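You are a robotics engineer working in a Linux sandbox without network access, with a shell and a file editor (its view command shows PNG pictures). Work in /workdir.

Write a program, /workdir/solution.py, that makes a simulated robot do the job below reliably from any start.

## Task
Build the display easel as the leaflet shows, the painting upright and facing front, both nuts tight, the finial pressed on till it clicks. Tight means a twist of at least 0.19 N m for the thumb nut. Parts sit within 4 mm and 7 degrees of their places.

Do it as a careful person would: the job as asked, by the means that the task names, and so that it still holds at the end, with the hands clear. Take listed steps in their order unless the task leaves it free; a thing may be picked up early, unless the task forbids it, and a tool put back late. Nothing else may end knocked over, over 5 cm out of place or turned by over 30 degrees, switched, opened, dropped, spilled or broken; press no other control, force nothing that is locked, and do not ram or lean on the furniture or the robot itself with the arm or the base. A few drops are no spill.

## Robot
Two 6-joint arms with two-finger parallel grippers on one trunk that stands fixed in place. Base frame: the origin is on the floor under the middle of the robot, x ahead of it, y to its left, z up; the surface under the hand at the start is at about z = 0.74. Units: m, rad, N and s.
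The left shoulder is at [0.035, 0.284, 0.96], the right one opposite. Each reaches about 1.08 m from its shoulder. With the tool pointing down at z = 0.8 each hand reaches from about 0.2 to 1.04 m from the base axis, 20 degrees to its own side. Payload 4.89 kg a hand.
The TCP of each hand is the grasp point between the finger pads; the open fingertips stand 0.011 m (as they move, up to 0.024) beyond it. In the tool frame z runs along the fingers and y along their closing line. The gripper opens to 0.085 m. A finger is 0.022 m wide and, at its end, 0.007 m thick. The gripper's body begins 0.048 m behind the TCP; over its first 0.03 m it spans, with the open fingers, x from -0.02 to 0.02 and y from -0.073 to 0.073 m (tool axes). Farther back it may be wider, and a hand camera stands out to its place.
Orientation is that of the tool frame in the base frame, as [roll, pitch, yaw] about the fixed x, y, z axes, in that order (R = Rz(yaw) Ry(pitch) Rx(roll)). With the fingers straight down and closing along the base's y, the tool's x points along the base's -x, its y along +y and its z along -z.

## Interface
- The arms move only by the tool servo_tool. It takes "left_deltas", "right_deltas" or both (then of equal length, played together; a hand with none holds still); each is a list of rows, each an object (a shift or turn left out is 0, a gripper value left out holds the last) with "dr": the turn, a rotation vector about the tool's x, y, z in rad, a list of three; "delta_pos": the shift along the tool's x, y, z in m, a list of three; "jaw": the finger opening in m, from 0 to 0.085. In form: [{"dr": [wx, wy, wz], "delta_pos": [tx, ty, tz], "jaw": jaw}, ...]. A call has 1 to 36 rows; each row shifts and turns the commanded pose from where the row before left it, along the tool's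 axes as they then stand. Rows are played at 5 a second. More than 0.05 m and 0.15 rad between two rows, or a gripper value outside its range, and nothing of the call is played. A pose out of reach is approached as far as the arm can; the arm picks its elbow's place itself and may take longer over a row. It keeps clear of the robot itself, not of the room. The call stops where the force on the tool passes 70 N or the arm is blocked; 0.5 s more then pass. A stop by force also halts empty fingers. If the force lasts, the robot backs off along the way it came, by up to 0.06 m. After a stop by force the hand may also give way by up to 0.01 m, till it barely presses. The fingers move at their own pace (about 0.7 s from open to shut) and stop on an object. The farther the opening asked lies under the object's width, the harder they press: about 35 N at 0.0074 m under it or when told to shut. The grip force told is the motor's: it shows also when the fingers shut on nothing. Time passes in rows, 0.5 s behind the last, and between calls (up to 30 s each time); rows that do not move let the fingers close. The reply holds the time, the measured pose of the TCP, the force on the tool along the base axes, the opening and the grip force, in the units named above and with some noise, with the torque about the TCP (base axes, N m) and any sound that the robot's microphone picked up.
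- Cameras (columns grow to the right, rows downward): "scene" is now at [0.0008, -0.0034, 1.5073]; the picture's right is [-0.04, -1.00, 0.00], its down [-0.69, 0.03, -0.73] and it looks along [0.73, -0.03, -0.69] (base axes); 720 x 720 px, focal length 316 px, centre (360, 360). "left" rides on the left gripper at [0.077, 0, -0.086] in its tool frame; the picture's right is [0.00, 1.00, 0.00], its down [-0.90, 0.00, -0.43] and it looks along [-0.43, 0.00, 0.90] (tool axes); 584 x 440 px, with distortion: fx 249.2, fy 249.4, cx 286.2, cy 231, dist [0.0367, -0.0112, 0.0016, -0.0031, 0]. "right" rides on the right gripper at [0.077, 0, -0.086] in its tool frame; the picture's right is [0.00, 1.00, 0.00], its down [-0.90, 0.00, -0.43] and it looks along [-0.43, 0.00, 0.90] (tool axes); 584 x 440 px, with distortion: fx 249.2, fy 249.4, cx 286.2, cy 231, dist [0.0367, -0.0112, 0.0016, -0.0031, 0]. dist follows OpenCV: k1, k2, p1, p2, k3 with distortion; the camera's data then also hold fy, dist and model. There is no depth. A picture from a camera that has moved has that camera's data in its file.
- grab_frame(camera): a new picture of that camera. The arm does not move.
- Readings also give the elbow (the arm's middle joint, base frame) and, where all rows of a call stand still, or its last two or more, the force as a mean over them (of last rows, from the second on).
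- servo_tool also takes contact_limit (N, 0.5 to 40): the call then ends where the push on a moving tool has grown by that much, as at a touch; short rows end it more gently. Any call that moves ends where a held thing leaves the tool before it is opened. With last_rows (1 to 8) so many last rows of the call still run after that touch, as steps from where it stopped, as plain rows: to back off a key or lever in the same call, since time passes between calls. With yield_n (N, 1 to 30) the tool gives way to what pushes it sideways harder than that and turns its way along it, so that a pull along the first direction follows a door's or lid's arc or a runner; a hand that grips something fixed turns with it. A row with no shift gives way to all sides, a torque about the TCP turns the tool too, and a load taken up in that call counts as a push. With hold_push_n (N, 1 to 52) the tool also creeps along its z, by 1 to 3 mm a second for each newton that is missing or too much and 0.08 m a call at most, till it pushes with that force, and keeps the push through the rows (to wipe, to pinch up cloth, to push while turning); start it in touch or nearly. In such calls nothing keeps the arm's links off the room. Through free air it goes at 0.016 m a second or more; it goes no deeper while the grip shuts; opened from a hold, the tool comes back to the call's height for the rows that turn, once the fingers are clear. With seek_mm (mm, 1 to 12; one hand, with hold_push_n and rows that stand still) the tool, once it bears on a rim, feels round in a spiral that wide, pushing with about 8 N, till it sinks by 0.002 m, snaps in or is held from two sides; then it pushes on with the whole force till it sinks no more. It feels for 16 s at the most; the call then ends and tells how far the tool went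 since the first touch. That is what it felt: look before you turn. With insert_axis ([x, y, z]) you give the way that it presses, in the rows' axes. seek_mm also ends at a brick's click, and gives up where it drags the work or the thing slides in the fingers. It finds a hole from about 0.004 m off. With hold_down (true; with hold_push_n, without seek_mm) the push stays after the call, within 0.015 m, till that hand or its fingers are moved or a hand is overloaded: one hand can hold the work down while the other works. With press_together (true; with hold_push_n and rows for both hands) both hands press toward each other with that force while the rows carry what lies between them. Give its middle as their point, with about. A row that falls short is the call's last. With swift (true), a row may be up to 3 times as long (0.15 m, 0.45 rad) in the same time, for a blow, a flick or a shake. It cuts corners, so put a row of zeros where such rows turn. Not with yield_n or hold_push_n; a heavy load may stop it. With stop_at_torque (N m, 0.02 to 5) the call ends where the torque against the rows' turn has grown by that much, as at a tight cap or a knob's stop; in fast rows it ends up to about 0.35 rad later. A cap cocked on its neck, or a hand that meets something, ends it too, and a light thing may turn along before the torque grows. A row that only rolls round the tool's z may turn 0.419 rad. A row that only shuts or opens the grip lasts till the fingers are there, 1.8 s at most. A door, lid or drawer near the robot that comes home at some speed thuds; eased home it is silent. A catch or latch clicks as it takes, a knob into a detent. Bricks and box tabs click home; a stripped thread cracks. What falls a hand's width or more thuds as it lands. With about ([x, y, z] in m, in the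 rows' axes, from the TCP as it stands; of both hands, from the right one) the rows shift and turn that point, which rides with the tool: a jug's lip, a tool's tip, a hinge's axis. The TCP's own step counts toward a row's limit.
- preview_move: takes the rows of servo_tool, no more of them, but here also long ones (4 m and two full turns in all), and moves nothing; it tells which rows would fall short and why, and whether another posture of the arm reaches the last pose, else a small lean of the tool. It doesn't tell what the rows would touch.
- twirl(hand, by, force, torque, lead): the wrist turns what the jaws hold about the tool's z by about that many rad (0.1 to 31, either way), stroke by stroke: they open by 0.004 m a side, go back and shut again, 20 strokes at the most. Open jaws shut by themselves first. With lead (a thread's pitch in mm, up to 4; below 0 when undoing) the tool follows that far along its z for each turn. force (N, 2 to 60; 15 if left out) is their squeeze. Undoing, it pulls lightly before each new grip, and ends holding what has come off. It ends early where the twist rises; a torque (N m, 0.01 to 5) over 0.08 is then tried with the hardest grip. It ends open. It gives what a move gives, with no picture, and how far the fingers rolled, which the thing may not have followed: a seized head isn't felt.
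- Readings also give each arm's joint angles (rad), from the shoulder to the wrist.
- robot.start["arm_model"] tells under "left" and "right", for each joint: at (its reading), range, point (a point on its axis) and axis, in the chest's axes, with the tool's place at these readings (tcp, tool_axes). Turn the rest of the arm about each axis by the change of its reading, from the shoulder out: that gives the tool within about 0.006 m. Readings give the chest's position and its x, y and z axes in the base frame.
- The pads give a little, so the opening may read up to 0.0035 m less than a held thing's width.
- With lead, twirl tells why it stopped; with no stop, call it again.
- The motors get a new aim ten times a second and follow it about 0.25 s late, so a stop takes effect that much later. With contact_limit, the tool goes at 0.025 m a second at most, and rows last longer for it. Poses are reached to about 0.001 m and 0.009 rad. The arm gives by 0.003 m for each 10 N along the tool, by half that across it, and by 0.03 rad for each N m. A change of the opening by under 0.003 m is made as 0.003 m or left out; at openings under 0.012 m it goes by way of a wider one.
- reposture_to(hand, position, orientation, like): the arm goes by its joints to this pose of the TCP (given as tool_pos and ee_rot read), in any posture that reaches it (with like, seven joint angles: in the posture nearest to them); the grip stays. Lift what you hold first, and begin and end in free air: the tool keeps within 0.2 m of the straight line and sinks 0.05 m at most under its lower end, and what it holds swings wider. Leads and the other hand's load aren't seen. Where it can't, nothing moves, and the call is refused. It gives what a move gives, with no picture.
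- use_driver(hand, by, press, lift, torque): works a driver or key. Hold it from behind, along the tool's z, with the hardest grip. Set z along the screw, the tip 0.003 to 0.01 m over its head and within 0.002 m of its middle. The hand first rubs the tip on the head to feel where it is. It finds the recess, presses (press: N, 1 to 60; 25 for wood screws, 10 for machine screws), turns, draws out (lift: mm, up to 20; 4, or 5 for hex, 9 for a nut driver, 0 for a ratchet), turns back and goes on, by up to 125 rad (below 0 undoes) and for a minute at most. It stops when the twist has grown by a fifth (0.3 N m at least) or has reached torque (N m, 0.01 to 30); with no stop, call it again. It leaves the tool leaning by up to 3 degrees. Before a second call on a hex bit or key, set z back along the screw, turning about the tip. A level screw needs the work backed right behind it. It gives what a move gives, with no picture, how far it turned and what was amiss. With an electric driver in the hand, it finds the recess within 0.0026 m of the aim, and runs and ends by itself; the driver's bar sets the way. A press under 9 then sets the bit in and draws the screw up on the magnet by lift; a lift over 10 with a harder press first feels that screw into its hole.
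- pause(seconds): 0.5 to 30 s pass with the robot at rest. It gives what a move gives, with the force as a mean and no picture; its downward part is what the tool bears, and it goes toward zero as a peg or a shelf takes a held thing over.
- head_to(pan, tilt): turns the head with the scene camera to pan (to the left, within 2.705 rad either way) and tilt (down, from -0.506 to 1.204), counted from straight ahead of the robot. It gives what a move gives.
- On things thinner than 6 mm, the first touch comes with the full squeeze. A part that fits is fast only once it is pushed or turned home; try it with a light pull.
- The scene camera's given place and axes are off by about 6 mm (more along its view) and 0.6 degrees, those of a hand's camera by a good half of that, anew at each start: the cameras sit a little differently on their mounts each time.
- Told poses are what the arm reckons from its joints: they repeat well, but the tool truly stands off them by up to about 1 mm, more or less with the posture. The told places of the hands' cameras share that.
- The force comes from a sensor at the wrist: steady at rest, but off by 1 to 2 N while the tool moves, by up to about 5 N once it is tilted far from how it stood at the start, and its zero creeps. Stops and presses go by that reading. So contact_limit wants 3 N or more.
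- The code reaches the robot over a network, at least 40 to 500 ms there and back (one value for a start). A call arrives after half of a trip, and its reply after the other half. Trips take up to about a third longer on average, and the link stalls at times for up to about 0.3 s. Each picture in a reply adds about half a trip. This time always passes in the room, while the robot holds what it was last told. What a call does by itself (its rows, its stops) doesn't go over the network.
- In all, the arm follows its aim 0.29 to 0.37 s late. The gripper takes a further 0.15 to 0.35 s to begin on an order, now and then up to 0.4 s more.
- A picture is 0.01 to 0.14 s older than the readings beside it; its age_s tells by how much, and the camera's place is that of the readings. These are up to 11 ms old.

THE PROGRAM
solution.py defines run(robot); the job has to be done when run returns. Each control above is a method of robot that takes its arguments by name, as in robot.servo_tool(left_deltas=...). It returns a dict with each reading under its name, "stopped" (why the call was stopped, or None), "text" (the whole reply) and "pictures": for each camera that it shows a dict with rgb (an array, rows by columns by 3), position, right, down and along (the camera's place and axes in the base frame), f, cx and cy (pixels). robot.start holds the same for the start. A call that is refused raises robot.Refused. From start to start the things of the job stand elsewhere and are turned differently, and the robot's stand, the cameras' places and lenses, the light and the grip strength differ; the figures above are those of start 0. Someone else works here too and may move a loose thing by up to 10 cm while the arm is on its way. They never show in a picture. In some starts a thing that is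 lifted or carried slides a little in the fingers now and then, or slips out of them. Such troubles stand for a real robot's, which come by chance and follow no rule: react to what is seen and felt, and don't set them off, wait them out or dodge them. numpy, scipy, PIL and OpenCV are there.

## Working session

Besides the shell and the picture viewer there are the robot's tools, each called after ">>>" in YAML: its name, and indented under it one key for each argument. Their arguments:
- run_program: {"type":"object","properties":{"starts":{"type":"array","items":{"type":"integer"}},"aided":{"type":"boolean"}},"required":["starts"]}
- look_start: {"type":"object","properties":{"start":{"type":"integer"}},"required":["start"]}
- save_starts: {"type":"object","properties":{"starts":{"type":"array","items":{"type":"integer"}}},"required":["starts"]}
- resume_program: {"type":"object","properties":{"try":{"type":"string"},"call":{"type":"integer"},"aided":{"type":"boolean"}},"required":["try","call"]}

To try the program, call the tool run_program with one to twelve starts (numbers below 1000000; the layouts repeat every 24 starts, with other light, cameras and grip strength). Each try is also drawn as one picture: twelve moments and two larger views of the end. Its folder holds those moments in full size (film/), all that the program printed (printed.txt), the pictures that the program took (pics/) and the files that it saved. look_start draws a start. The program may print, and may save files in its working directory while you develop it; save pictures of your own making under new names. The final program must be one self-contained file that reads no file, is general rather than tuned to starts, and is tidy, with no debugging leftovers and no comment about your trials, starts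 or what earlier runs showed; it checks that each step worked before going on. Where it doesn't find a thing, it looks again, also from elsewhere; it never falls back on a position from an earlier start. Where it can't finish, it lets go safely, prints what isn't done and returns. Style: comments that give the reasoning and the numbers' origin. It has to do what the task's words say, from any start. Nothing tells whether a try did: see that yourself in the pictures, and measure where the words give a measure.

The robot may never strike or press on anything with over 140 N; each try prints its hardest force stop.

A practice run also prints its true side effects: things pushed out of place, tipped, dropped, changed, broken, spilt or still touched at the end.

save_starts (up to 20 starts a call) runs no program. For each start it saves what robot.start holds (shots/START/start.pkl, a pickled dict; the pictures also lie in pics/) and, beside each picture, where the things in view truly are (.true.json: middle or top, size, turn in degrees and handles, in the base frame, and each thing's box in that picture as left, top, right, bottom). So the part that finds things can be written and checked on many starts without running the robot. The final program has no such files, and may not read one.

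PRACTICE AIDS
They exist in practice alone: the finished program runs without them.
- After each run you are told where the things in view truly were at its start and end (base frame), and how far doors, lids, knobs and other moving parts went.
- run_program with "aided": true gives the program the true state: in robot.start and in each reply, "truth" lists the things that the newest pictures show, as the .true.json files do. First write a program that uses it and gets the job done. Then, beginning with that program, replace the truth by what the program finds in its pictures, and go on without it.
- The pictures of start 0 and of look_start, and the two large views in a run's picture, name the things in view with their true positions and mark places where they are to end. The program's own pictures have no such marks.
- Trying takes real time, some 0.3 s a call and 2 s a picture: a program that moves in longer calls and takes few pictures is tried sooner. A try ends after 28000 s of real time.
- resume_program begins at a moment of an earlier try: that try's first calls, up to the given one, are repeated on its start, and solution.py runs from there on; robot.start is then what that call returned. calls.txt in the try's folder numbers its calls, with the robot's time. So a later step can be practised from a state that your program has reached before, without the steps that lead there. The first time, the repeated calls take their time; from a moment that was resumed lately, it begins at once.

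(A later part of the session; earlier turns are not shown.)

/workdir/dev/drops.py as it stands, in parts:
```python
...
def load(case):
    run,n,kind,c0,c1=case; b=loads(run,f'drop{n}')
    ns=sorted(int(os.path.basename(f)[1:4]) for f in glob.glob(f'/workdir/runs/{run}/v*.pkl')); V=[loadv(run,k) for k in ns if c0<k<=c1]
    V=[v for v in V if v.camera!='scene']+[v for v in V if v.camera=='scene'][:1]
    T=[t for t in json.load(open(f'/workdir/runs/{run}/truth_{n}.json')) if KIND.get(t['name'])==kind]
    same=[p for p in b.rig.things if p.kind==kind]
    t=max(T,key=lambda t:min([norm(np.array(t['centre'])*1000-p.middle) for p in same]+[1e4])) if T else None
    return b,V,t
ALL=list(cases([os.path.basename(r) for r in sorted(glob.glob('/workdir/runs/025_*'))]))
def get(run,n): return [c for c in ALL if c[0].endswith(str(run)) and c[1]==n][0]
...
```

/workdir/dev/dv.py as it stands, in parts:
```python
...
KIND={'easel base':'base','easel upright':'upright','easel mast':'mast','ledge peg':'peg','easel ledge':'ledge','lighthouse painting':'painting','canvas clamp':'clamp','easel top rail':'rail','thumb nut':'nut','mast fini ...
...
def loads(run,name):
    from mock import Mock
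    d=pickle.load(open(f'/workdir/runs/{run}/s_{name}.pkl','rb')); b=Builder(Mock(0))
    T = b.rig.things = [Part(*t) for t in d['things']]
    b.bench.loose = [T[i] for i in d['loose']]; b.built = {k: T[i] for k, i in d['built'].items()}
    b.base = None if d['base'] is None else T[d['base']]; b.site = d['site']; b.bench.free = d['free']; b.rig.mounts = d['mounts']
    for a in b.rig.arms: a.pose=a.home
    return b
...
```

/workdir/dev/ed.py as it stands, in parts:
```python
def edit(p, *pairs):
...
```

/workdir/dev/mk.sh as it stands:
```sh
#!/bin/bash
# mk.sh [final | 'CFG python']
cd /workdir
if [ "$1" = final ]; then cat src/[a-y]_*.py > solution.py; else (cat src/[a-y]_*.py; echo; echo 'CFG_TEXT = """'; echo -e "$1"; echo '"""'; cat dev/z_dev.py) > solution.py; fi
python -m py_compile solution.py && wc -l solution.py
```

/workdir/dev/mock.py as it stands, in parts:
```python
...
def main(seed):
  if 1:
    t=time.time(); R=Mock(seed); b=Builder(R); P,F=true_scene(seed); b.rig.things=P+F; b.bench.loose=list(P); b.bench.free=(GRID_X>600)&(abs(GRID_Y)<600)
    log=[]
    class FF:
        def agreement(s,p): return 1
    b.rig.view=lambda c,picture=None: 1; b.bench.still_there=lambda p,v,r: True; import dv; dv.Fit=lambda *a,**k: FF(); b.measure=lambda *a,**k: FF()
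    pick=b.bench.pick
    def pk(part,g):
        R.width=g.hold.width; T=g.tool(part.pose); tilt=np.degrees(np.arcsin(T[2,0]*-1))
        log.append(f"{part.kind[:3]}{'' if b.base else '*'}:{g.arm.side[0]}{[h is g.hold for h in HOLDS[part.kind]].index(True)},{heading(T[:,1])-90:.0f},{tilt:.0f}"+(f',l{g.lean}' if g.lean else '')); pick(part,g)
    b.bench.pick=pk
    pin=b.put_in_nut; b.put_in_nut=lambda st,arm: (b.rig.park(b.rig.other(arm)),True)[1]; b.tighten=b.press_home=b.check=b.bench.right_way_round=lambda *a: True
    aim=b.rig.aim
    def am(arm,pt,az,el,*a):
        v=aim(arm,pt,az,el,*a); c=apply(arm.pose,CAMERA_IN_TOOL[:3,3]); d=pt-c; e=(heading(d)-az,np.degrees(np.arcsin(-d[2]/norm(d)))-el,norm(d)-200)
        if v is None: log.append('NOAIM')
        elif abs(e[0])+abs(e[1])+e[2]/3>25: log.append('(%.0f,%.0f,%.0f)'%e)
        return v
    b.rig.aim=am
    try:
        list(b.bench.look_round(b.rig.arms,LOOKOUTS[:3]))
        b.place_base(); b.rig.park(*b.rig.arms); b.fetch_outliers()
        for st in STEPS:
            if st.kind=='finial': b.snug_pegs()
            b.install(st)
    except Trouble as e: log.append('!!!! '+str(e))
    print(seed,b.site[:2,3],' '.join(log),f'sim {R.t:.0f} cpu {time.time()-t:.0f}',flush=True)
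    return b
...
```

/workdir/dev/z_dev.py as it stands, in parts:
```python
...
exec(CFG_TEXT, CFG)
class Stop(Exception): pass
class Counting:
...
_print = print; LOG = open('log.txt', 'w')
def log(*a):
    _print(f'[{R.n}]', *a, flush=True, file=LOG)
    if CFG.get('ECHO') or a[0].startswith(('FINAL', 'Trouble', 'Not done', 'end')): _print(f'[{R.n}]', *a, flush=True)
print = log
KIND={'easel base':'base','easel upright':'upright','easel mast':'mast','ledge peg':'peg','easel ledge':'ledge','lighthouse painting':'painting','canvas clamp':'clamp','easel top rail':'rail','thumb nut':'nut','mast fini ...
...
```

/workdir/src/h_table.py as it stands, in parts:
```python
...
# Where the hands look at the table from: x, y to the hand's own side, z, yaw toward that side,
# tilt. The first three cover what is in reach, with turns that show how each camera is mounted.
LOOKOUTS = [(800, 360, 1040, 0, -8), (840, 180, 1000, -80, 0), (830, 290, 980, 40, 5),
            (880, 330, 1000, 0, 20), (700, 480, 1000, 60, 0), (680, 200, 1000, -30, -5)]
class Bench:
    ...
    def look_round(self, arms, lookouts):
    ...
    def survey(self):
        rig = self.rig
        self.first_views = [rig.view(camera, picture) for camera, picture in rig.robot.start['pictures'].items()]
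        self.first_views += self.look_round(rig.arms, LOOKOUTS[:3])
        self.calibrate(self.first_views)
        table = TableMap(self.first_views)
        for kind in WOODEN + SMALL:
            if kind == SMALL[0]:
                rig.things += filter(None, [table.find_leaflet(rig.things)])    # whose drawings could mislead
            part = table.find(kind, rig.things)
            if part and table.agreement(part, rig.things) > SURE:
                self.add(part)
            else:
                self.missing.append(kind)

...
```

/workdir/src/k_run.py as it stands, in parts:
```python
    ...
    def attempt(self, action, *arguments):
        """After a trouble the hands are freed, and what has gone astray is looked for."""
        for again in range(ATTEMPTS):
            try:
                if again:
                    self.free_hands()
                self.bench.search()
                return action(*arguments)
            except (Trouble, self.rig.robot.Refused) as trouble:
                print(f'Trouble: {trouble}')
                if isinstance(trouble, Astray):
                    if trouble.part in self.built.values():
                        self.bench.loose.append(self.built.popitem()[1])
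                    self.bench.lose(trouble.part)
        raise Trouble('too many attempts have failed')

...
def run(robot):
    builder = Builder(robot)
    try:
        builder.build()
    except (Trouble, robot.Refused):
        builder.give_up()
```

```bash
cd /workdir/dev; export OMP_NUM_THREADS=1 OPENBLAS_NUM_THREADS=1; cat > t.py <<'E'
from drops import *
from collections import defaultdict
D=defaultdict(list)
for case in ALL:
    run,n,kind,c0,c1=case; b=loads(run,f'drop{n}')
    T=[t for t in json.load(open(f'/workdir/runs/{run}/truth_{n}.json')) if KIND.get(t['name'])==kind]
    same=[p for p in b.rig.things if p.kind==kind]
    t=max(T,key=lambda t:min([norm(np.array(t['centre'])*1000-p.middle) for p in same]+[1e4])) if T else None
    D[kind].append(f"z{t['centre'][2]*1000-740:.0f}/t{t['tilt']:.0f}" if t else 'unseen')
for k,v in D.items(): print(k,v)
E
python t.py; cat mt.py; cat mc.py; ls fails | wc -l; grep -h "Trouble\|STOP.*left the" ../runs/02[34]*/log.txt | sed 's/\[[0-9]*\]//' | sort | uniq -c
```

```text
upright ['z7/t90', 'z7/t90', 'z7/t90', 'z7/t90', 'z7/t90', 'z10/t90', 'z7/t90', 'z21/t97', 'z7/t90', 'z10/t90', 'z10/t90']
mast ['z7/t90', 'z7/t90', 'z7/t90', 'z14/t94', 'z10/t90']
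ledge ['z-729/t0', 'z11/t0', 'z11/t0', 'z11/t0']
rail ['z6/t0', 'z38/t0', 'z16/t114']
nut ['z7/t0', 'z7/t0', 'z39/t0', 'z39/t0', 'z7/t0', 'z7/t0', 'z39/t0', 'z7/t0']
peg ['z7/t86', 'z7/t86', 'z7/t86', 'z7/t86', 'z18/t108', 'z15/t102', 'z7/t86', 'z11/t90']
finial ['z12/t79', 'z46/t0', 'z14/t137']
painting ['z37/t167', 'z51/t90', 'z57/t90', 'z40/t180']
clamp ['z18/t164', 'z44/t0', 'z-728/t180']
import mc
from mc import *
dv.ATTEMPTS=3
def displace(b,kind,rng):
    p=rng.choice(b.bench.of_kind(kind)); others=boxes_of(t for t in b.rig.things if t is not p)
    rests=RESTS.get(kind,FLAT)
    if kind=='rail': rests=rests[:1]
    for _ in range(200):
        ri=rng.integers(len(rests)); f=rng.uniform(0,1); c=p.middle[:2]*(1-f)+f*np.array([800,0])+rng.normal(0,80,2)
        q=Part(kind,resting(kind,rests[ri],*c,rng.uniform(0,360)))
        if q.boxes.gap(others)>1 and b.bench.free[covered([q],5)].all() and q.middle[0]<1080: p.pose=q.pose; print('  rest',ri,end=' '); return p
mc.displace=displace
K=int(sys.argv[1])
for seed in map(int,sys.argv[2:]):
    rng=np.random.default_rng(seed); b=make(seed,rng)
    b.rig.park(*b.rig.arms); b.place_base(); b.fetch_outliers()
    for st in STEPS:
        if st.name in('left upright','mast','right upright','left peg','ledge','clamp','rail','right nut','finial'): tryit(b,seed,st.name,st.kind,lambda c:c.attempt(c.install,st),rng,K)
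        if st.kind=='finial': b.snug_pegs()
        b.install(st)
# displacement Monte Carlo: shift the part about to be used and see whether a plan remains
from mock import *
import dv, copy
def make(seed,rng):
    R=Mock(seed); b=Builder(R); P,F=true_scene(seed)
    for p in P: p.pose=shift(*rng.normal(0,1,2),0)@shift(*p.middle)@rz(rng.normal(0,1))@shift(*-p.middle)@p.pose
    b.rig.things=P+F+[Part('leaflet',shift(1150,0,740)@rz(-90))]; b.bench.loose=list(P); b.bench.free=(GRID_X>600)&(abs(GRID_Y)<600)
    return b
class FF:
    def agreement(s,p): return 1
dv.Fit=lambda *a,**k: FF(); Rig.view=lambda s,c,picture=None:1; Bench.still_there=Bench.right_way_round=lambda *a:True; Builder.measure=lambda *a,**k: FF()
Builder.tighten=Builder.press_home=Builder.check=lambda *a:True; Builder.put_in_nut=lambda s,st,arm:(s.rig.park(s.rig.other(arm)),True)[1]
_pick=Bench.pick
def pk(s,part,g): s.rig.robot.width=g.hold.width; _pick(s,part,g)
Bench.pick=pk
def _drag(s,part,_d=Bench.drag):
    m=part.middle
    try: _d(s,part)
    except Astray: print('  dragged',part.kind,m.round(),(part.middle-m).round()); raise
Bench.drag=_drag
def _lose(s,part): pass
Bench.lose=_lose
def clone(b):
    st=b.rig.robot.start; memo={id(st):st}
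    for sh in SHAPES.values(): memo[id(sh)]=sh
    for hs in HOLDS.values():
        for h in hs: memo[id(h)]=h
    return copy.deepcopy(b,memo)
def displace(b,kind,rng):
    p=rng.choice(b.bench.of_kind(kind)); others=boxes_of(t for t in b.rig.things if t is not p)
    for _ in range(100):
        a=rng.uniform(0,360); q=Part(kind,shift(*rz(a)[:3,0]*rng.uniform(50,100))@p.pose)
        if kind=='peg': q.pose=resting('peg',RESTS['peg'][0],*q.middle[:2],heading(q.pose[:,0]))
        if q.boxes.gap(others)>8 and b.bench.free[covered([q],5)].all() and q.middle[0]<1080: p.pose=q.pose; return p
def tryit(b,seed,name,kind,f,rng,K):
    for k in range(K):
        c=clone(b); p=displace(c,kind,rng)
        if p is None: continue
        if kind in('upright','peg','nut') and name!='base':
            pass
        snap=pickle.dumps((name,[(t.kind,t.pose) for t in c.rig.things],[c.rig.things.index(x) for x in c.bench.loose],{n:c.rig.things.index(x) for n,x in c.built.items()},c.site,c.rig.things.index(p))); m=p.middle; h=heading(p.pose[:,0]); t=time.time()
        try: f(c); print('ok',seed,name,f'{time.time()-t:.0f}',flush=True)
        except Trouble as e:
            print('FAIL',seed,name,k,m.round(),round(h),e,f'{time.time()-t:.0f}s',flush=True); open(f'/workdir/dev/fails/{seed}_{name.replace(" ","")}_{k}.pkl','wb').write(snap)
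def restore(f):
    name,T,loose,built,site,ip=pickle.load(open(f'/workdir/dev/fails/{f}.pkl','rb')); b=make(0,np.random.default_rng(0)); T=b.rig.things=[Part(*t) for t in T]; b.bench.loose=[T[i] for i in loose]; b.built={k:T[i] for k,i in built.items()}; b.site=site
    if name!='base': b.base=[t for t in T if t.kind=='base'][0]
    for a in b.rig.arms: a.pose=b.rig.robot.P[a.side]=a.home
    return b,T[ip],name
if __name__=='__main__':
  os.makedirs('/workdir/dev/fails',exist_ok=True); K=int(sys.argv[1])
  for seed in map(int,sys.argv[2:]):
    rng=np.random.default_rng(seed); b=make(seed,rng)
    try:
        b.rig.park(*b.rig.arms)
        tryit(b,seed,'base','base',lambda c:c.attempt(c.place_base),rng,K)
        b.place_base(); b.fetch_outliers()
        for st in STEPS:
            if st.name in('mast','right upright','left peg','ledge','clamp','rail','right nut','finial'): tryit(b,seed,st.name,st.kind,lambda c:c.attempt(c.install,st),rng,K)
            if st.kind=='finial': b.snug_pegs()
            b.install(st)
    except Trouble as e: print('FAIL plain',seed,e,flush=True)
14
      1  STOP stopped in row 10 (left hand): the held thing left the tool; the commanded pose is now the measured one
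      1  STOP stopped in row 19 (left hand): the held thing left the tool; the commanded pose is now the measured one
      1  STOP stopped in row 2 (left hand): the held thing left the tool; the commanded pose is now the measured one
      1  STOP stopped in row 7 (left hand): the held thing left the tool; the commanded pose is now the measured one
      2  Trouble: could not make out how the left nut is held
      2  Trouble: could not make out how the right nut is held
      1  Trouble: no free way for the left arm
      3  Trouble: no free way for the right arm
      2  Trouble: no way to move the clamp
      2  Trouble: no way to move the peg
      2  Trouble: no way to move the upright
      3  Trouble: the base is not where it should be
      2  Trouble: the clamp is not where it should be
      1  Trouble: the ledge is not where it should be
      2  Trouble: the mast is not where it should be
      2  Trouble: the nut is not where it should be
      2  Trouble: the peg is not where it should be
      1  Trouble: the peg is nowhere to be seen
      6  Trouble: the upright is not where it should be
```

```bash
cd /workdir/runs; grep -h "FORCED DROP" 025*/log.txt | sed 's/\[[0-9]*\] FORCED DROP //' | tr -s ' ' | tr '\n' ';'; echo; cat ../dev/x_drop.py; for r in 023_start0 023_start1 023_start2 023_start3 023_start5 023_start6 023_start7 023_start8 024_start0 024_start1 024_start7 024_start9 024_start10 024_start11 024_start12 024_start13; do grep -B3 -A2 "left the tool" $r/log.txt | cut -c1-170 | sed "s/^/$r /"; done
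```

```text
upright row 20 at [777. 158. 971.];mast row 8 at [901. 313. 825.];upright row 19 at [815. 0. 983.];upright row 4 at [772. 232. 795.];mast row 8 at [918. 220. 822.];ledge row 11 at [ 739. 52. 1008.];rail row 18 at [814. -94. 897.];nut row 10 at [795. 317. 886.];peg row 7 at [ 792. -131. 808.];finial row 3 at [1036. 360. 804.];nut row 5 at [773. 383. 803.];peg row 5 at [ 843. -100. 791.];painting row 8 at [811. -8. 876.];upright row 5 at [856. 229. 814.];upright row 5 at [801. 196. 886.];upright row 16 at [ 790. 103. 1060.];mast row 12 at [862. 139. 872.];ledge row 3 at [ 738. -329. 781.];clamp row 16 at [825. -39. 920.];rail row 9 at [754. -28. 956.];nut row 18 at [743. 114. 987.];peg row 7 at [ 831. -218. 804.];finial row 19 at [ 742. 24. 1018.];nut row 17 at [751. -36. 979.];peg row 14 at [823. -85. 795.];painting row 9 at [788. -23. 879.];upright row 12 at [788. 161. 868.];mast row 16 at [809. 79. 947.];upright row 18 at [802. -45. 976.];ledge row 4 at [ 725. -403. 796.];clamp row 11 at [ 727. 15. 1008.];rail row 15 at [ 739. 19. 1007.];nut row 3 at [673. 366. 787.];peg row 6 at [ 730. -182. 809.];finial row 4 at [914. 304. 816.];nut row 14 at [795. 45. 936.];peg row 13 at [687. 85. 843.];painting row 10 at [842. -94. 884.];upright row 5 at [766. 373. 813.];mast row 9 at [814. 194. 833.];upright row 16 at [852. 253. 854.];upright row 19 at [828. 103. 936.];ledge row 8 at [ 784. -326. 841.];clamp row 16 at [ 729. 11. 1013.];nut row 8 at [739. 108. 980.];peg row 9 at [ 838. -231. 810.];nut row 7 at [800. 212. 836.];peg row 4 at [ 946. -338. 778.];painting row 12 at [731. 10. 897.];
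def truth_now(b):
    R.grab_frame(camera='scene'); return [t for t in R.truth if 'centre' in t]
def build(self):
    for action in (self.bench.survey, self.bench.map_table, self.place_base, self.fetch_outliers): self.attempt(action)
    rng = np.random.default_rng(int(abs(R.start['left_tool_pos'][0]) * 1e4))
    order = [STEPS[i] for i in (0, 1, 2, 0, 1, 5, 7, 8, 9, 3, 11, 10, 4, 6)]
    before = truth_now(self)
    for n, step in enumerate(order):
        if not self.bench.of_kind(step.kind): continue
        try:
            arm = self.fetch(step); DROP[0] = int(rng.integers(3, 21))
            self.rig.travel(arm, arm.tool_for(self.base.pose @ step.before_seat(step.depth + 22)))
        except Trouble as e:
            DROP[0] = None
            try:
                if isinstance(e, Astray): self.bench.lose(e.part)
                else: log('Trouble', step.name, e)
                self.free_hands()
                now = truth_now(self); json.dump(now, open(f'truth_{n}.json', 'w')); save(self, f'drop{n}'); c0 = R.n
                for t in now:
                    if not any(u['name'] == t['name'] and norm(np.subtract(u['centre'], t['centre'])) < 0.003 for u in before):
                        log('  moved', t['name'], np.array(t['centre']) * 1000, 'yaw', t['yaw'], 'tilt', t['tilt'], np.array(t['foot_top_z']) * 1000 - 740)
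                before = now
                self.bench.search(); p = self.bench.loose[-1]; log('  found', p.kind, terr(p), p.pose[2, :3], 'calls', c0, R.n)
            except Trouble as e:
                log('  FAILED', e); self.bench.missing = []
Builder.build = build
023_start2 [47] pick upright left 0 [912.  85. 747.] z [ 0.2  0.  -1. ]  t=125
023_start2 [54]  look True 0.31 fill 1.00 [-0.  -0.2  0. ]
023_start2 [56]  held 20.0
023_start2 [57] STOP stopped in row 7 (left hand): the held thing left the tool; the commanded pose is now the measured one
023_start2 [57] Trouble: the upright is not where it should be
023_start2 [66] pick upright left 0 [909.  93. 747.] z [ 0.2  0.  -1. ]  t=162
023_start6 [35] == done place_base call 35 t=119
023_start6 [35] == done fetch_outliers call 35 t=119
023_start6 [35] pick upright left 0 [845. 201. 747.] z [-0.2 -0.  -1. ]  t=119
023_start6 [44] STOP stopped in row 2 (left hand): the held thing left the tool; the commanded pose is now the measured one
023_start6 [44] Trouble: the upright is not where it should be
023_start6 [53] pick upright left 0 [846. 202. 747.] z [-0.2 -0.  -1. ]  t=159
024_start1 [182] pick upright left 0 [790. 250. 747.] z [-0.2 -0.  -1. ]  t=356
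024_start1 [191]  held 19.9
024_start1 [192] SOUND ['heard: thud']
024_start1 [192] STOP stopped in row 10 (left hand): the held thing left the tool; the commanded pose is now the measured one
024_start1 [192] Trouble: the upright is not where it should be
024_start1 [201] pick upright left 0 [782. 241. 747.] z [-0.2  0.  -1. ]  t=391
024_start7 [131] pick upright left 0 [858. 299. 747.] z [-0.2  0.  -1. ]  t=249
024_start7 [140]  held 20.0
024_start7 [141] SOUND ['heard: thud, thud']
024_start7 [141] STOP stopped in row 19 (left hand): the held thing left the tool; the commanded pose is now the measured one
024_start7 [141] Trouble: the upright is not where it should be
024_start7 [150] Trouble: no way to move the upright
```

```bash
cd /workdir/dev; export OMP_NUM_THREADS=1 OPENBLAS_NUM_THREADS=1; cat > t.py <<'E'
from ed import edit
edit('/workdir/src/h_table.py',
("self.look_round(rig.arms, LOOKOUTS[:3])\n        self.calibrate","self.look_round(rig.arms, LOOKOUTS[:4])\n        self.calibrate"),
("# tilt. The first three cover what is in reach, with turns that show how each camera is mounted.","# tilt. The first four cover what is in reach, with turns that show how each camera is mounted."),
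)
edit('/workdir/src/k_run.py',
("            except (Trouble, self.rig.robot.Refused) as trouble:\n                print(f'Trouble: {trouble}')\n                if isinstance","            except Exception as trouble:        # also a call that the robot refuses\n                print(f'Trouble: {trouble}')\n                if isinstance"),
("        except (Trouble, self.rig.robot.Refused) as trouble:\n            print(f'Trouble: {trouble}')\n        print('Not","        except Exception as trouble:\n            print(f'Trouble: {trouble}')\n        print('Not"),
("    except (Trouble, robot.Refused):","    except Trouble:"),
)
edit('/workdir/dev/z_dev.py',("class Stop(Exception)","class Stop(BaseException)"),
("def log(*a):\n","def log(*a):\n    import traceback\n    if a[0].startswith('Trouble') and not isinstance(sys.exc_info()[1], Trouble): a = (*a, traceback.format_exc())\n"))
edit('/workdir/dev/mock.py',("LOOKOUTS[:3]","LOOKOUTS[:4]"))
E
python t.py; (python mock.py 14 15 16 17 > o1.txt 2>&1 & python mock.py 18 19 20 21 > o2.txt 2>&1; wait); cut -c1-420 o1.txt o2.txt; cd ..; dev/mk.sh "ATTEMPTS=6"
```

```text
14 [720.  60.] cla*:l0,38,10 bas*:l0,7,35 upr:l0,15,-12 mas:l0,2,-12 upr:l0,-4,-6 peg:r0,0,30 peg:r0,0,30 led:r1,-10,0 pai:r1,-263,0,l8 cla:l1,0,-10 rai:r0,-56,0 nut:l0,6,0 nut:l4,56,0 fin:l0,5,20 sim 654 cpu 22
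15 [710.  20.] rai*:r1,87,0 bas*:l0,-94,35 upr:l0,-6,-12 mas:l0,0,-12 upr:l0,-1,-12 peg:r0,25,30 peg:r0,25,30 led:r1,41,0 pai:r1,89,0,l15 cla:r0,-232,10 rai:r1,90,0 nut:l0,2,0 nut:l2,-22,0 fin:l0,-3,0 sim 687 cpu 24
16 [710.  20.] cla*:r0,87,10 bas*:l0,-5,35 led:r0,-7,10 upr:l0,3,-12 mas:l0,11,-12 upr:l0,-6,-12 peg:r0,-7,30 peg:r0,-7,30 led:r1,90,0 pai:r1,-255,0,l8 cla:r0,0,10 rai:r1,16,0 nut:l0,-4,0 nut:l0,-19,0 fin:l3,8,0 sim 691 cpu 23
17 [710.  20.] upr*:l0,1,-12 bas*:r0,-86,35 nut:l1,2,15 upr:l0,0,-12 mas:l0,-9,-12 upr:l0,8,-12 peg:r0,-3,30 peg:r0,-3,30 led:r0,82,0 pai:r1,-259,0,l8 cla:r0,-76,10 rai:r1,-90,0 nut:l0,0,0 nut:l6,32,0 fin:l3,-14,0 sim 703 cpu 28
18 [710.  20.] bas*:l0,-88,35 upr:l0,-3,6 cla:r0,-183,-35 upr:l0,-12,-12 mas:l0,-1,-12 upr:l0,0,-12 peg:r0,22,30 peg:r0,22,30 led:r1,-71,0 pai:r1,-245,0,l8 cla:r0,0,10 rai:r1,-88,0 nut:l0,3,0 nut:l6,-1,0 fin:l0,-18,0 sim 712 cpu 26
19 [690. -10.] upr*:l0,-4,-6 cla*:r0,-194,10 bas*:r0,-263,35 upr:l0,0,-12 mas:l0,-3,-12 upr:l0,2,-12 peg:r0,-6,30 peg:r0,-6,30 led:r0,67,0 pai:r1,-254,0 cla:r0,0,10 rai:r1,-89,0 nut:l0,3,0 nut:l6,-2,0 fin:l3,1,0 sim 698 cpu 27
20 [700.  10.] led*:r1,82,0 bas*:l0,-3,35 mas:l0,3,6 nut:l1,-4,30 upr:l0,11,-12 mas:l0,0,-12 upr:l0,-4,-6 peg:r0,35,30 peg:r0,35,30 led:r1,90,0 pai:r0,-92,0,l22 cla:r0,-95,-55 (-20,-0,30) rai:r1,-269,0 nut:l0,7,0 nut:l6,15,0 fin:l3,10,0 sim 718 cpu 26
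21 [720.  40.] cla*:l0,-137,10 bas*:l0,0,35 mas:l0,12,6 upr:l0,-2,-12 mas:l0,0,-12 upr:l0,-1,-6 peg:r0,30,30 peg:r0,30,30 led:r1,-256,0 pai:r1,-264,0,l22 cla:r0,0,10 rai:r0,58,0 nut:l0,15,0 nut:l6,22,0 fin:l3,30,0 sim 688 cpu 25
2049 solution.py
```

>>> run_program:
  starts: [38,39,40,41,42,43,44,45]
  aided: true

```text
start 38: the program ran to its end; ended at 1552 s after 650 calls; force stops 0; side effects: none; picture: runs/026_start38/film.png
truly, at the start (base frame, m): easel base middle [0.865, 0.042, 0.756], turned -173.0 degrees; easel upright middle [0.758, 0.277, 0.747], turned -75.0 degrees; easel upright middle [0.879, 0.354, 0.747], turned -94.0 degrees; easel mast middle [0.849, 0.403, 0.747], turned -88.0 degrees; ledge peg middle [0.88, -0.22, 0.751], turned -90.0 degrees; ledge peg middle [0.88, -0.268, 0.751], turned -90.0 degrees; easel ledge middle [0.721, -0.125, 0.751], turned 170.0 degrees; lighthouse painting middle [0.969, -0.207, 0.797], turned -83.0 degrees; canvas clamp middle [0.669, 0.135, 0.752], turned -52.0 degrees; easel top rail middle [0.735, -0.313, 0.746], turned 124.0 degrees; thumb nut middle [0.772, 0.515, 0.747], turned 56.0 degrees; thumb nut middle [0.732, 0.459, 0.747], turned -114.0 degrees; mast finial middle [1.053, 0.402, 0.754], turned -115.0 degrees; peg rest middle [0.875, -0.245, 0.745], turned -90.0 degrees
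truly, at the end (base frame, m): easel base middle [0.722, 0.06, 0.756], turned -90.0 degrees; easel upright middle [0.747, 0.145, 0.858], turned -91.0 degrees; easel upright middle [0.747, -0.025, 0.858], turned -91.0 degrees; easel mast middle [0.747, 0.06, 0.867], turned -90.0 degrees; ledge peg middle [0.721, 0.144, 0.798], turned -90.0 degrees; ledge peg middle [0.721, -0.025, 0.798], turned -91.0 degrees; easel ledge middle [0.733, 0.06, 0.815], turned -90.0 degrees; lighthouse painting middle [0.725, 0.059, 0.865], turned -90.0 degrees; canvas clamp middle [0.736, 0.06, 0.92], turned -90.0 degrees; easel top rail middle [0.747, 0.059, 0.951], turned -90.0 degrees; thumb nut middle [0.747, 0.145, 0.964], turned 121.0 degrees; thumb nut middle [0.747, -0.025, 0.964], turned -59.0 degrees; mast finial middle [0.746, 0.059, 0.99], turned 155.0 degrees; peg rest middle [0.875, -0.244, 0.745], turned -90.0 degrees
[355] Trouble: the clamp is not where it should be
[650] FINAL leftupright[0,0,0]t0y-1 mast[0,0,0]t0y0 rightupright[0,0,0]t0y-1 rightpeg[0,-1,-2]t94y-1 leftpeg[1,-1,-2]t94y0 ledge[0,0,-1]t3y0 painting[1,-1,1]t83y0 clamp[0,-1,2]t2y0 rail[1,0,-1]t0y0 leftnut[0,0,-1]t0 rightnut[0,0,-1]t0 finial[1,-1,-1]t0
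[650] end t=1551 cpu=179

start 39: the program ran to its end; ended at 1576 s after 670 calls; force stops 0; side effects: none; picture: runs/026_start39/film.png
truly, at the start (base frame, m): easel base middle [0.898, 0.029, 0.756], turned 86.0 degrees; easel upright middle [0.799, 0.196, 0.747], turned -91.0 degrees; easel upright middle [0.832, 0.248, 0.747], turned -96.0 degrees; easel mast middle [0.741, 0.308, 0.747], turned -90.0 degrees; ledge peg middle [0.893, -0.344, 0.751], turned -65.0 degrees; ledge peg middle [0.914, -0.387, 0.751], turned -65.0 degrees; easel ledge middle [0.719, -0.347, 0.751], turned 41.0 degrees; lighthouse painting middle [1.011, -0.232, 0.797], turned -91.0 degrees; canvas clamp middle [0.9, -0.173, 0.752], turned 38.0 degrees; easel top rail middle [0.677, -0.031, 0.746], turned 87.0 degrees; thumb nut middle [0.721, 0.365, 0.747], turned 53.0 degrees; thumb nut middle [0.776, 0.373, 0.747], turned -118.0 degrees; mast finial middle [0.953, 0.395, 0.754], turned -123.0 degrees
truly, at the end (base frame, m): easel base middle [0.711, 0.021, 0.756], turned -91.0 degrees; easel upright middle [0.733, -0.064, 0.858], turned -91.0 degrees; easel upright middle [0.735, 0.106, 0.858], turned -91.0 degrees; easel mast middle [0.733, 0.021, 0.867], turned -91.0 degrees; ledge peg middle [0.708, -0.063, 0.798], turned -92.0 degrees; ledge peg middle [0.71, 0.106, 0.798], turned -91.0 degrees; easel ledge middle [0.721, 0.021, 0.815], turned -91.0 degrees; lighthouse painting middle [0.712, 0.022, 0.865], turned -91.0 degrees; canvas clamp middle [0.722, 0.021, 0.92], turned -91.0 degrees; easel top rail middle [0.732, 0.02, 0.951], turned 90.0 degrees; thumb nut middle [0.731, -0.064, 0.964], turned 108.0 degrees; thumb nut middle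 [0.733, 0.106, 0.964], turned -48.0 degrees; mast finial middle [0.731, 0.021, 0.99], turned 149.0 degrees; peg rest middle [0.899, -0.364, 0.745], turned -66.0 degrees
[670] FINAL leftupright[0,-2,0]t1y0 mast[0,-3,0]t1y0 rightupright[0,-2,0]t1y0 rightpeg[-1,-2,-2]t95y-1 leftpeg[0,-3,-2]t95y0 ledge[0,-2,-1]t3y0 painting[-1,-3,1]t84y0 clamp[0,-4,2]t1y0 rail[1,-4,-1]t1y1 leftnut[0,-4,-1]t1 rightnut[0,-4,-1]t1 finial[0,-5,-1]t1
[670] end t=1576 cpu=106

start 40: the program ran to its end; ended at 1352 s after 619 calls; force stops 0; side effects: none; picture: runs/026_start40/film.png
truly, at the start (base frame, m): easel base middle [0.881, 0.024, 0.756], turned 175.0 degrees; easel upright middle [0.734, 0.188, 0.747], turned -87.0 degrees; easel upright middle [0.847, 0.241, 0.747], turned -96.0 degrees; easel mast middle [0.757, 0.31, 0.747], turned -79.0 degrees; ledge peg middle [0.772, -0.267, 0.751], turned -97.0 degrees; ledge peg middle [0.766, -0.315, 0.751], turned -97.0 degrees; easel ledge middle [1.014, -0.448, 0.751], turned 173.0 degrees; lighthouse painting middle [0.985, -0.303, 0.797], turned -75.0 degrees; canvas clamp middle [0.644, -0.095, 0.752], turned -3.0 degrees; easel top rail middle [0.841, -0.144, 0.746], turned 16.0 degrees; thumb nut middle [0.651, 0.39, 0.747], turned -94.0 degrees; thumb nut middle [0.818, 0.392, 0.747], turned 101.0 degrees; mast finial middle [0.93, 0.367, 0.754], turned -67.0 degrees; peg rest middle [0.765, -0.291, 0.745], turned -97.0 degrees
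truly, at the end (base frame, m): easel base middle [0.71, 0.021, 0.756], turned -90.0 degrees; easel upright middle [0.734, 0.106, 0.858], turned -90.0 degrees; easel upright middle [0.734, -0.064, 0.858], turned -91.0 degrees; easel mast middle [0.733, 0.02, 0.867], turned -90.0 degrees; ledge peg middle [0.708, 0.105, 0.798], turned -89.0 degrees; ledge peg middle [0.709, -0.064, 0.798], turned -91.0 degrees; easel ledge middle [0.721, 0.021, 0.815], turned -90.0 degrees; lighthouse painting middle [0.712, 0.021, 0.865], turned -90.0 degrees; canvas clamp middle [0.722, 0.021, 0.92], turned -90.0 degrees; easel top rail middle [0.733, 0.02, 0.951], turned 90.0 degrees; thumb nut middle [0.733, 0.106, 0.964], turned -19.0 degrees; thumb nut middle [0.734, -0.064, 0.964], turned 156.0 degrees; mast finial middle [0.732, 0.02, 0.99], turned -151.0 degrees; peg rest middle [0.765, -0.289, 0.745], turned -97.0 degrees
[619] FINAL leftupright[0,-1,0]t0y0 mast[1,-2,0]t1y0 rightupright[0,-1,0]t0y-1 rightpeg[0,-1,-2]t94y-1 leftpeg[1,-2,-2]t95y1 ledge[0,0,-1]t3y0 painting[0,-2,1]t84y0 clamp[0,-3,2]t2y0 rail[1,-2,-1]t0y0 leftnut[0,-2,-1]t0 rightnut[0,-1,-1]t0 finial[1,-3,-1]t1
[619] end t=1352 cpu=108

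start 41: the program ran to its end; ended at 1302 s after 593 calls; force stops 0; side effects: none; picture: runs/026_start41/film.png
truly, at the start (base frame, m): easel base middle [0.778, -0.026, 0.756], turned 94.0 degrees; easel upright middle [0.767, 0.128, 0.747], turned -89.0 degrees; easel upright middle [0.776, 0.184, 0.747], turned -82.0 degrees; easel mast middle [0.751, 0.279, 0.747], turned -99.0 degrees; ledge peg middle [0.964, -0.358, 0.751], turned -93.0 degrees; ledge peg middle [0.961, -0.406, 0.751], turned -93.0 degrees; easel ledge middle [0.719, -0.47, 0.751], turned -98.0 degrees; lighthouse painting middle [0.985, -0.241, 0.797], turned -79.0 degrees; canvas clamp middle [0.724, -0.223, 0.752], turned -166.0 degrees; easel top rail middle [0.806, -0.347, 0.746], turned -90.0 degrees; thumb nut middle [0.754, 0.342, 0.747], turned -13.0 degrees; thumb nut middle [0.978, 0.244, 0.747], turned -88.0 degrees; mast finial middle [0.943, 0.29, 0.754], turned -59.0 degrees
truly, at the end (base frame, m): easel base middle [0.711, 0.021, 0.756], turned -91.0 degrees; easel upright middle [0.736, 0.106, 0.858], turned -91.0 degrees; easel upright middle [0.733, -0.064, 0.858], turned -91.0 degrees; easel mast middle [0.734, 0.02, 0.867], turned -91.0 degrees; ledge peg middle [0.709, -0.064, 0.798], turned -92.0 degrees; ledge peg middle [0.711, 0.105, 0.798], turned -91.0 degrees; easel ledge middle [0.722, 0.021, 0.815], turned -91.0 degrees; lighthouse painting middle [0.712, 0.021, 0.865], turned -91.0 degrees; canvas clamp middle [0.723, 0.02, 0.92], turned -91.0 degrees; easel top rail middle [0.733, 0.02, 0.951], turned 90.0 degrees; thumb nut middle [0.731, -0.064, 0.964], turned 30.0 degrees; thumb nut middle [0.734, 0.106, 0.964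], turned -70.0 degrees; mast finial middle [0.731, 0.02, 0.99], turned -149.0 degrees
[593] FINAL leftupright[0,-1,0]t1y0 mast[1,-2,0]t1y0 rightupright[0,-2,0]t1y0 rightpeg[0,-1,-2]t95y-1 leftpeg[1,-2,-2]t95y0 ledge[0,-1,-1]t3y0 painting[0,-3,1]t84y0 clamp[1,-3,2]t1y0 rail[1,-3,-1]t1y1 leftnut[0,-3,-1]t1 rightnut[0,-4,-1]t1 finial[1,-5,-1]t1
[593] end t=1302 cpu=102

start 42: the program ran to its end; ended at 1531 s after 650 calls; force stops 0; side effects: none; picture: runs/026_start42/film.png
truly, at the start (base frame, m): easel base middle [0.843, -0.004, 0.756], turned 92.0 degrees; easel upright middle [0.911, 0.163, 0.747], turned -93.0 degrees; easel upright middle [0.775, 0.228, 0.747], turned -102.0 degrees; easel mast middle [0.854, 0.298, 0.747], turned -91.0 degrees; ledge peg middle [0.88, -0.235, 0.751], turned -68.0 degrees; ledge peg middle [0.898, -0.28, 0.751], turned -68.0 degrees; easel ledge middle [0.687, -0.338, 0.751], turned 109.0 degrees; lighthouse painting middle [1.004, -0.281, 0.797], turned -65.0 degrees; canvas clamp middle [0.971, -0.001, 0.752], turned 87.0 degrees; easel top rail middle [0.804, -0.334, 0.746], turned -88.0 degrees; thumb nut middle [0.676, 0.298, 0.747], turned -87.0 degrees; thumb nut middle [0.764, 0.375, 0.747], turned 164.0 degrees; mast finial middle [0.95, 0.241, 0.754], turned 102.0 degrees; peg rest middle [0.885, -0.26, 0.745], turned -68.0 degrees
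truly, at the end (base frame, m): easel base middle [0.711, 0.021, 0.756], turned -90.0 degrees; easel upright middle [0.734, -0.064, 0.858], turned -91.0 degrees; easel upright middle [0.736, 0.106, 0.858], turned -91.0 degrees; easel mast middle [0.734, 0.02, 0.867], turned -91.0 degrees; ledge peg middle [0.709, -0.063, 0.798], turned -92.0 degrees; ledge peg middle [0.711, 0.106, 0.798], turned -91.0 degrees; easel ledge middle [0.722, 0.021, 0.815], turned -91.0 degrees; lighthouse painting middle [0.712, 0.021, 0.865], turned -90.0 degrees; canvas clamp middle [0.723, 0.021, 0.92], turned -91.0 degrees; easel top rail middle [0.733, 0.02, 0.951], turned 90.0 degrees; thumb nut middle [0.733, -0.064, 0.964], turned -32.0 degrees; thumb nut middle [0.734, 0.106, 0.964], turned -136.0 degrees; mast finial middle [0.732, 0.02, 0.99], turned 12.0 degrees; peg rest middle [0.885, -0.26, 0.745], turned -68.0 degrees
[42] Trouble: the base is not where it should be
[650] FINAL leftupright[0,0,0]t1y-1 mast[1,-2,0]t1y-1 rightupright[0,-2,0]t1y-1 rightpeg[-1,-2,-2]t95y-2 leftpeg[0,0,-2]t95y-1 ledge[0,0,-1]t3y-1 painting[0,-3,1]t84y0 clamp[0,-3,2]t1y-1 rail[1,-3,-1]t1y0 leftnut[0,-2,-1]t1 rightnut[0,-3,-1]t1 finial[1,-4,-1]t1
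[650] end t=1530 cpu=223

start 43: the program ran to its end; ended at 1543 s after 683 calls; force stops 0; side effects: none; picture: runs/026_start43/film.png
truly, at the start (base frame, m): easel base middle [0.869, -0.078, 0.756], turned -83.0 degrees; easel upright middle [0.813, 0.087, 0.747], turned -94.0 degrees; easel upright middle [0.793, 0.142, 0.747], turned -88.0 degrees; easel mast middle [0.836, 0.189, 0.747], turned -93.0 degrees; ledge peg middle [0.889, -0.446, 0.751], turned -96.0 degrees; ledge peg middle [0.884, -0.493, 0.751], turned -96.0 degrees; easel ledge middle [0.685, -0.407, 0.751], turned -113.0 degrees; lighthouse painting middle [0.942, -0.318, 0.797], turned -74.0 degrees; canvas clamp middle [0.687, -0.031, 0.752], turned 76.0 degrees; easel top rail middle [0.8, -0.393, 0.746], turned -89.0 degrees; thumb nut middle [0.725, 0.299, 0.747], turned -117.0 degrees; thumb nut middle [0.842, 0.253, 0.747], turned -107.0 degrees; mast finial middle [0.844, 0.306, 0.754], turned -74.0 degrees; peg rest middle [0.882, -0.47, 0.745], turned -96.0 degrees; canvas holder middle [0.942, -0.318, 0.752], turned -74.0 degrees
truly, at the end (base frame, m): easel base middle [0.69, -0.009, 0.756], turned -90.0 degrees; easel upright middle [0.714, 0.076, 0.858], turned -91.0 degrees; easel upright middle [0.713, -0.095, 0.858], turned -91.0 degrees; easel mast middle [0.713, -0.01, 0.867], turned -90.0 degrees; ledge peg middle [0.688, -0.094, 0.798], turned -92.0 degrees; easel ledge middle [0.7, -0.009, 0.815], turned -90.0 degrees; lighthouse painting middle [0.691, -0.009, 0.865], turned -90.0 degrees; canvas clamp middle [0.702, -0.01, 0.92], turned -90.0 degrees; easel top rail middle [0.712, -0.01, 0.951], turned 90.0 degrees; thumb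 nut middle [0.714, 0.076, 0.964], turned -53.0 degrees; thumb nut middle [0.713, -0.095, 0.964], turned -63.0 degrees; mast finial middle [0.711, -0.01, 0.99], turned -164.0 degrees; peg rest middle [0.882, -0.469, 0.745], turned -96.0 degrees
[683] FINAL leftupright[0,-1,0]t0y-1 mast[1,-2,0]t1y0 rightupright[1,-2,0]t0y-1 rightpeg[0,-2,-2]t94y-2 leftpeg[1,-1,-2]t94y0 ledge[0,-2,-1]t3y0 painting[0,-3,1]t84y0 clamp[1,-3,2]t2y0 rail[1,-3,-1]t0y0 leftnut[0,-1,-1]t0 rightnut[1,-2,-1]t0 finial[1,-4,-1]t1
[683] end t=1543 cpu=136

start 44: the program ran to its end; ended at 1881 s after 302 calls; force stops 0; side effects: none; picture: runs/026_start44/film.png
truly, at the start (base frame, m): easel base middle [0.81, 0.058, 0.756], turned -3.0 degrees; easel upright middle [0.806, 0.186, 0.747], turned -79.0 degrees; easel upright middle [0.871, 0.257, 0.747], turned -94.0 degrees; easel mast middle [0.95, 0.314, 0.747], turned -87.0 degrees; ledge peg middle [0.938, -0.329, 0.751], turned -55.0 degrees; ledge peg middle [0.965, -0.368, 0.751], turned -55.0 degrees; easel ledge middle [0.774, -0.173, 0.751], turned -98.0 degrees; lighthouse painting middle [1.092, -0.26, 0.797], turned -92.0 degrees; canvas clamp middle [1.0, -0.203, 0.752], turned -5.0 degrees; easel top rail middle [0.856, -0.27, 0.746], turned -89.0 degrees; thumb nut middle [0.709, 0.419, 0.747], turned -143.0 degrees; thumb nut middle [1.049, 0.371, 0.747], turned 176.0 degrees; mast finial middle [0.895, 0.401, 0.754], turned -95.0 degrees; peg rest middle [0.948, -0.352, 0.745], turned -55.0 degrees
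truly, at the end (base frame, m): easel base middle [0.81, 0.058, 0.756], turned -3.0 degrees; easel upright middle [0.806, 0.186, 0.747], turned -79.0 degrees; easel upright middle [0.871, 0.257, 0.747], turned -94.0 degrees; easel mast middle [0.95, 0.314, 0.747], turned -87.0 degrees; ledge peg middle [0.938, -0.329, 0.751], turned -55.0 degrees; ledge peg middle [0.965, -0.368, 0.751], turned -55.0 degrees; easel ledge middle [0.774, -0.173, 0.751], turned -98.0 degrees; lighthouse painting middle [1.092, -0.26, 0.797], turned -92.0 degrees; canvas clamp middle [1.0, -0.203, 0.752], turned -5.0 degrees; easel top rail middle [0.856, -0.27, 0.746], turned -89.0 degrees; thumb nut middle [0.709, 0.419, 0.747], turned -143.0 degrees; thumb nut middle [1.049, 0.371, 0.747], turned 176.0 degrees; mast finial middle [0.895, 0.401, 0.754], turned -95.0 degrees
[87] Trouble: the clamp is nowhere to be seen
[130] Trouble: the clamp is nowhere to be seen
[173] Trouble: the clamp is nowhere to be seen
[215] Trouble: the clamp is nowhere to be seen
[258] Trouble: the clamp is nowhere to be seen
[301] Trouble: the clamp is nowhere to be seen
[301] Not done: left upright, mast, right upright, right peg, left peg, ledge, painting, clamp, rail, left nut, right nut, finial
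[302] FINAL 
[302] end t=1851 cpu=1912

start 45: the program ran to its end; ended at 1924 s after 791 calls; force stops 0; side effects: none; picture: runs/026_start45/film.png
truly, at the start (base frame, m): easel base middle [0.888, 0.076, 0.756], turned 180.0 degrees; easel upright middle [0.852, 0.195, 0.747], turned -91.0 degrees; easel upright middle [0.853, 0.245, 0.747], turned -92.0 degrees; easel mast middle [0.937, 0.311, 0.747], turned -78.0 degrees; ledge peg middle [0.871, -0.332, 0.751], turned -60.0 degrees; ledge peg middle [0.895, -0.373, 0.751], turned -60.0 degrees; easel ledge middle [0.724, -0.213, 0.751], turned -76.0 degrees; lighthouse painting middle [1.06, -0.285, 0.797], turned -84.0 degrees; canvas clamp middle [0.705, 0.029, 0.752], turned 134.0 degrees; easel top rail middle [0.879, -0.175, 0.746], turned -122.0 degrees; thumb nut middle [0.702, 0.368, 0.747], turned -23.0 degrees; thumb nut middle [0.882, 0.41, 0.747], turned 165.0 degrees; mast finial middle [0.942, 0.404, 0.754], turned -15.0 degrees; peg rest middle [0.88, -0.356, 0.745], turned -60.0 degrees
truly, at the end (base frame, m): easel base middle [0.742, 0.039, 0.756], turned -89.0 degrees; easel upright middle [0.768, -0.045, 0.858], turned -89.0 degrees; easel upright middle [0.765, 0.124, 0.858], turned -89.0 degrees; easel mast middle [0.766, 0.04, 0.867], turned -89.0 degrees; ledge peg middle [0.742, -0.045, 0.798], turned -90.0 degrees; ledge peg middle [0.739, 0.124, 0.798], turned -90.0 degrees; easel ledge middle [0.753, 0.04, 0.815], turned -89.0 degrees; lighthouse painting middle [0.744, 0.044, 0.865], turned -89.0 degrees; canvas clamp middle [0.756, 0.04, 0.92], turned -89.0 degrees; easel top rail middle [0.766, 0.039, 0.951], turned -89.0 degrees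; thumb nut middle [0.768, -0.045, 0.964], turned 39.0 degrees; thumb nut middle [0.765, 0.124, 0.964], turned -133.0 degrees; mast finial middle [0.765, 0.04, 0.99], turned -100.0 degrees; peg rest middle [0.879, -0.354, 0.745], turned -60.0 degrees
[56] Trouble: the base is not where it should be
[80] Trouble: the base is not where it should be
[103] Trouble: the base is not where it should be
[127] Trouble: the base is not where it should be
[151] Trouble: the base is not where it should be
[191] Trouble: the mast is not where it should be
[791] FINAL leftupright[0,-1,0]t0y0 mast[-1,-1,0]t0y0 rightupright[-1,0,0]t0y0 rightpeg[-1,-2,-2]t94y-1 leftpeg[0,-2,-2]t94y-1 ledge[-1,0,-1]t3y0 painting[-5,-1,1]t83y0 clamp[-1,-1,2]t2y0 rail[0,-1,-1]t0y0 leftnut[0,-1,-1]t0 rightnut[-1,0,-1]t0 finial[-1,-2,-1]t0
[791] end t=1924 cpu=399
```

```bash
cd /workdir/runs; sed -n 1,40p 026_start45/log.txt | cut -c1-200; echo; sed -n '/done rightnut/,$p' 026_start39/log.txt | cut -c1-200
```

```text
[18] survey []
[18] == done survey call 18 t=38
[31] == done map_table call 31 t=126
[31] pick clamp left 0 [704.  29. 752.] z [-0.1 -0.1 -1. ]  t=126
[38]  look True 0.43 fill 1.00 [-0.3 -0.1  0. ]
[40]  held 52.1
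[45] pick base right 0 [888.  77. 756.] z [ 0.6 -0.  -0.8]  t=186
[53]  look True 0.40 fill 1.00 [0.1 0.3 0. ]
[55]  held 42.8
[56] STOP stopped in row 4 (right hand): the held thing left the tool; the commanded pose is now the measured one
[56] Trouble: the base is not where it should be
[70] pick base right 0 [886.  76. 757.] z [ 0.6  0.  -0.8]  t=256
[79]  held 42.8
[80] STOP stopped in row 3 (right hand): the held thing left the tool; the commanded pose is now the measured one
[80] Trouble: the base is not where it should be
[94] pick base right 0 [887.  68. 757.] z [ 0.6  0.  -0.8]  t=336
[103] STOP stopped in row 3 (right hand): the held thing left the tool; the commanded pose is now the measured one
[103] Trouble: the base is not where it should be
[117] pick base right 0 [889.  70. 756.] z [ 0.6  0.  -0.8]  t=414
[124]  look True 0.47 fill 1.00 [-0.4 -0.1  0. ]
[126]  held 42.8
[127] STOP stopped in row 3 (right hand): the held thing left the tool; the commanded pose is now the measured one
[127] Trouble: the base is not where it should be
[141] pick base right 0 [891.  69. 756.] z [ 0.6  0.  -0.8]  t=491
[148]  look True 0.48 fill 1.00 [0.4 0.5 0. ]
[150]  held 42.8
[151] STOP stopped in row 22 (right hand): the held thing left the tool; the commanded pose is now the measured one
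[151] Trouble: the base is not where it should be
[165] pick base left 0 [766.  42. 756.] z [-0.1 -0.6 -0.8]  t=572
[167]  look True 0.48 fill 1.00 [ 0.6 -1.   0. ]
[169]  look True 0.50 fill 1.00 [-0.2 -0.3  0. ]
[172]  look True 0.47 fill 1.00 [ 0.3 -0.   0. ]
[174]  held 42.8
[185] == done place_base call 185 t=628
[185] pick mast left 0 [936. 312. 747.] z [ 0.  0. -1.]  t=628
[189]  look False 0.39 fill 0.21 [-0.4  2.1  0. ]
[191] Trouble: the mast is not where it should be
[205] pick mast left 0 [1000.  354.  747.] z [ 0.3  0.1 -1. ]  t=694
[214]  held 19.9
[218] == done fetch_outliers call 218 t=744

[609] == done rightnut call 609 t=1460
[615]  steady [0.7 0.9 0.2]
[617]  steady [-2.6  1.1  0.8]
[621]  steady [0.4 0.7 0.2]
[623]  steady [-3.2  1.1  1. ]
[625] == done snug_pegs call 625 t=1492
[625] pick finial left 3 [953. 395. 754.] z [ 0.  0. -1.]  t=1492
[629]  look True 0.45 fill 1.00 [0.1 0.3 0. ]
[632]  look True 0.37 fill 1.00 [-0.1 -0.1  0. ]
[634]  held 24.4
[641]  meas finial 0.46 e[0,1,0] hand [-1.5 -0.4  0.5  0.   0.  -0. ] base [ 0.4  0.1 -0.1] 0.73
[644]  meas finial 0.38 e[0,1,1] hand [-0.1 -0.1 -0.2  0.   0.  -0. ] base [-0.3  0.1 -0. ] 0.74
[649]  push short 0.2 dF [-0.1 -0.2  0.4]
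[660] SOUND ['heard: snap']
[667]  meas finial 0.46 e[0,0,0] hand  base [-0.3 -0.7 -0.1] 0.71
[667]  check finial [ 0.7 -4.2 -0.8  1.3  0.8  0. ] fill [1.0, 1.0]
[669] == done finial call 669 t=1576
[670] FINAL leftupright[0,-2,0]t1y0 mast[0,-3,0]t1y0 rightupright[0,-2,0]t1y0 rightpeg[-1,-2,-2]t95y-1 leftpeg[0,-3,-2]t95y0 ledge[0,-2,-1]t3y0 painting[-1,-3,1]t84y0 clamp[0,-4,2]t1y0 rail[1,-4,-1]t1
[670] end t=1576 cpu=106
```

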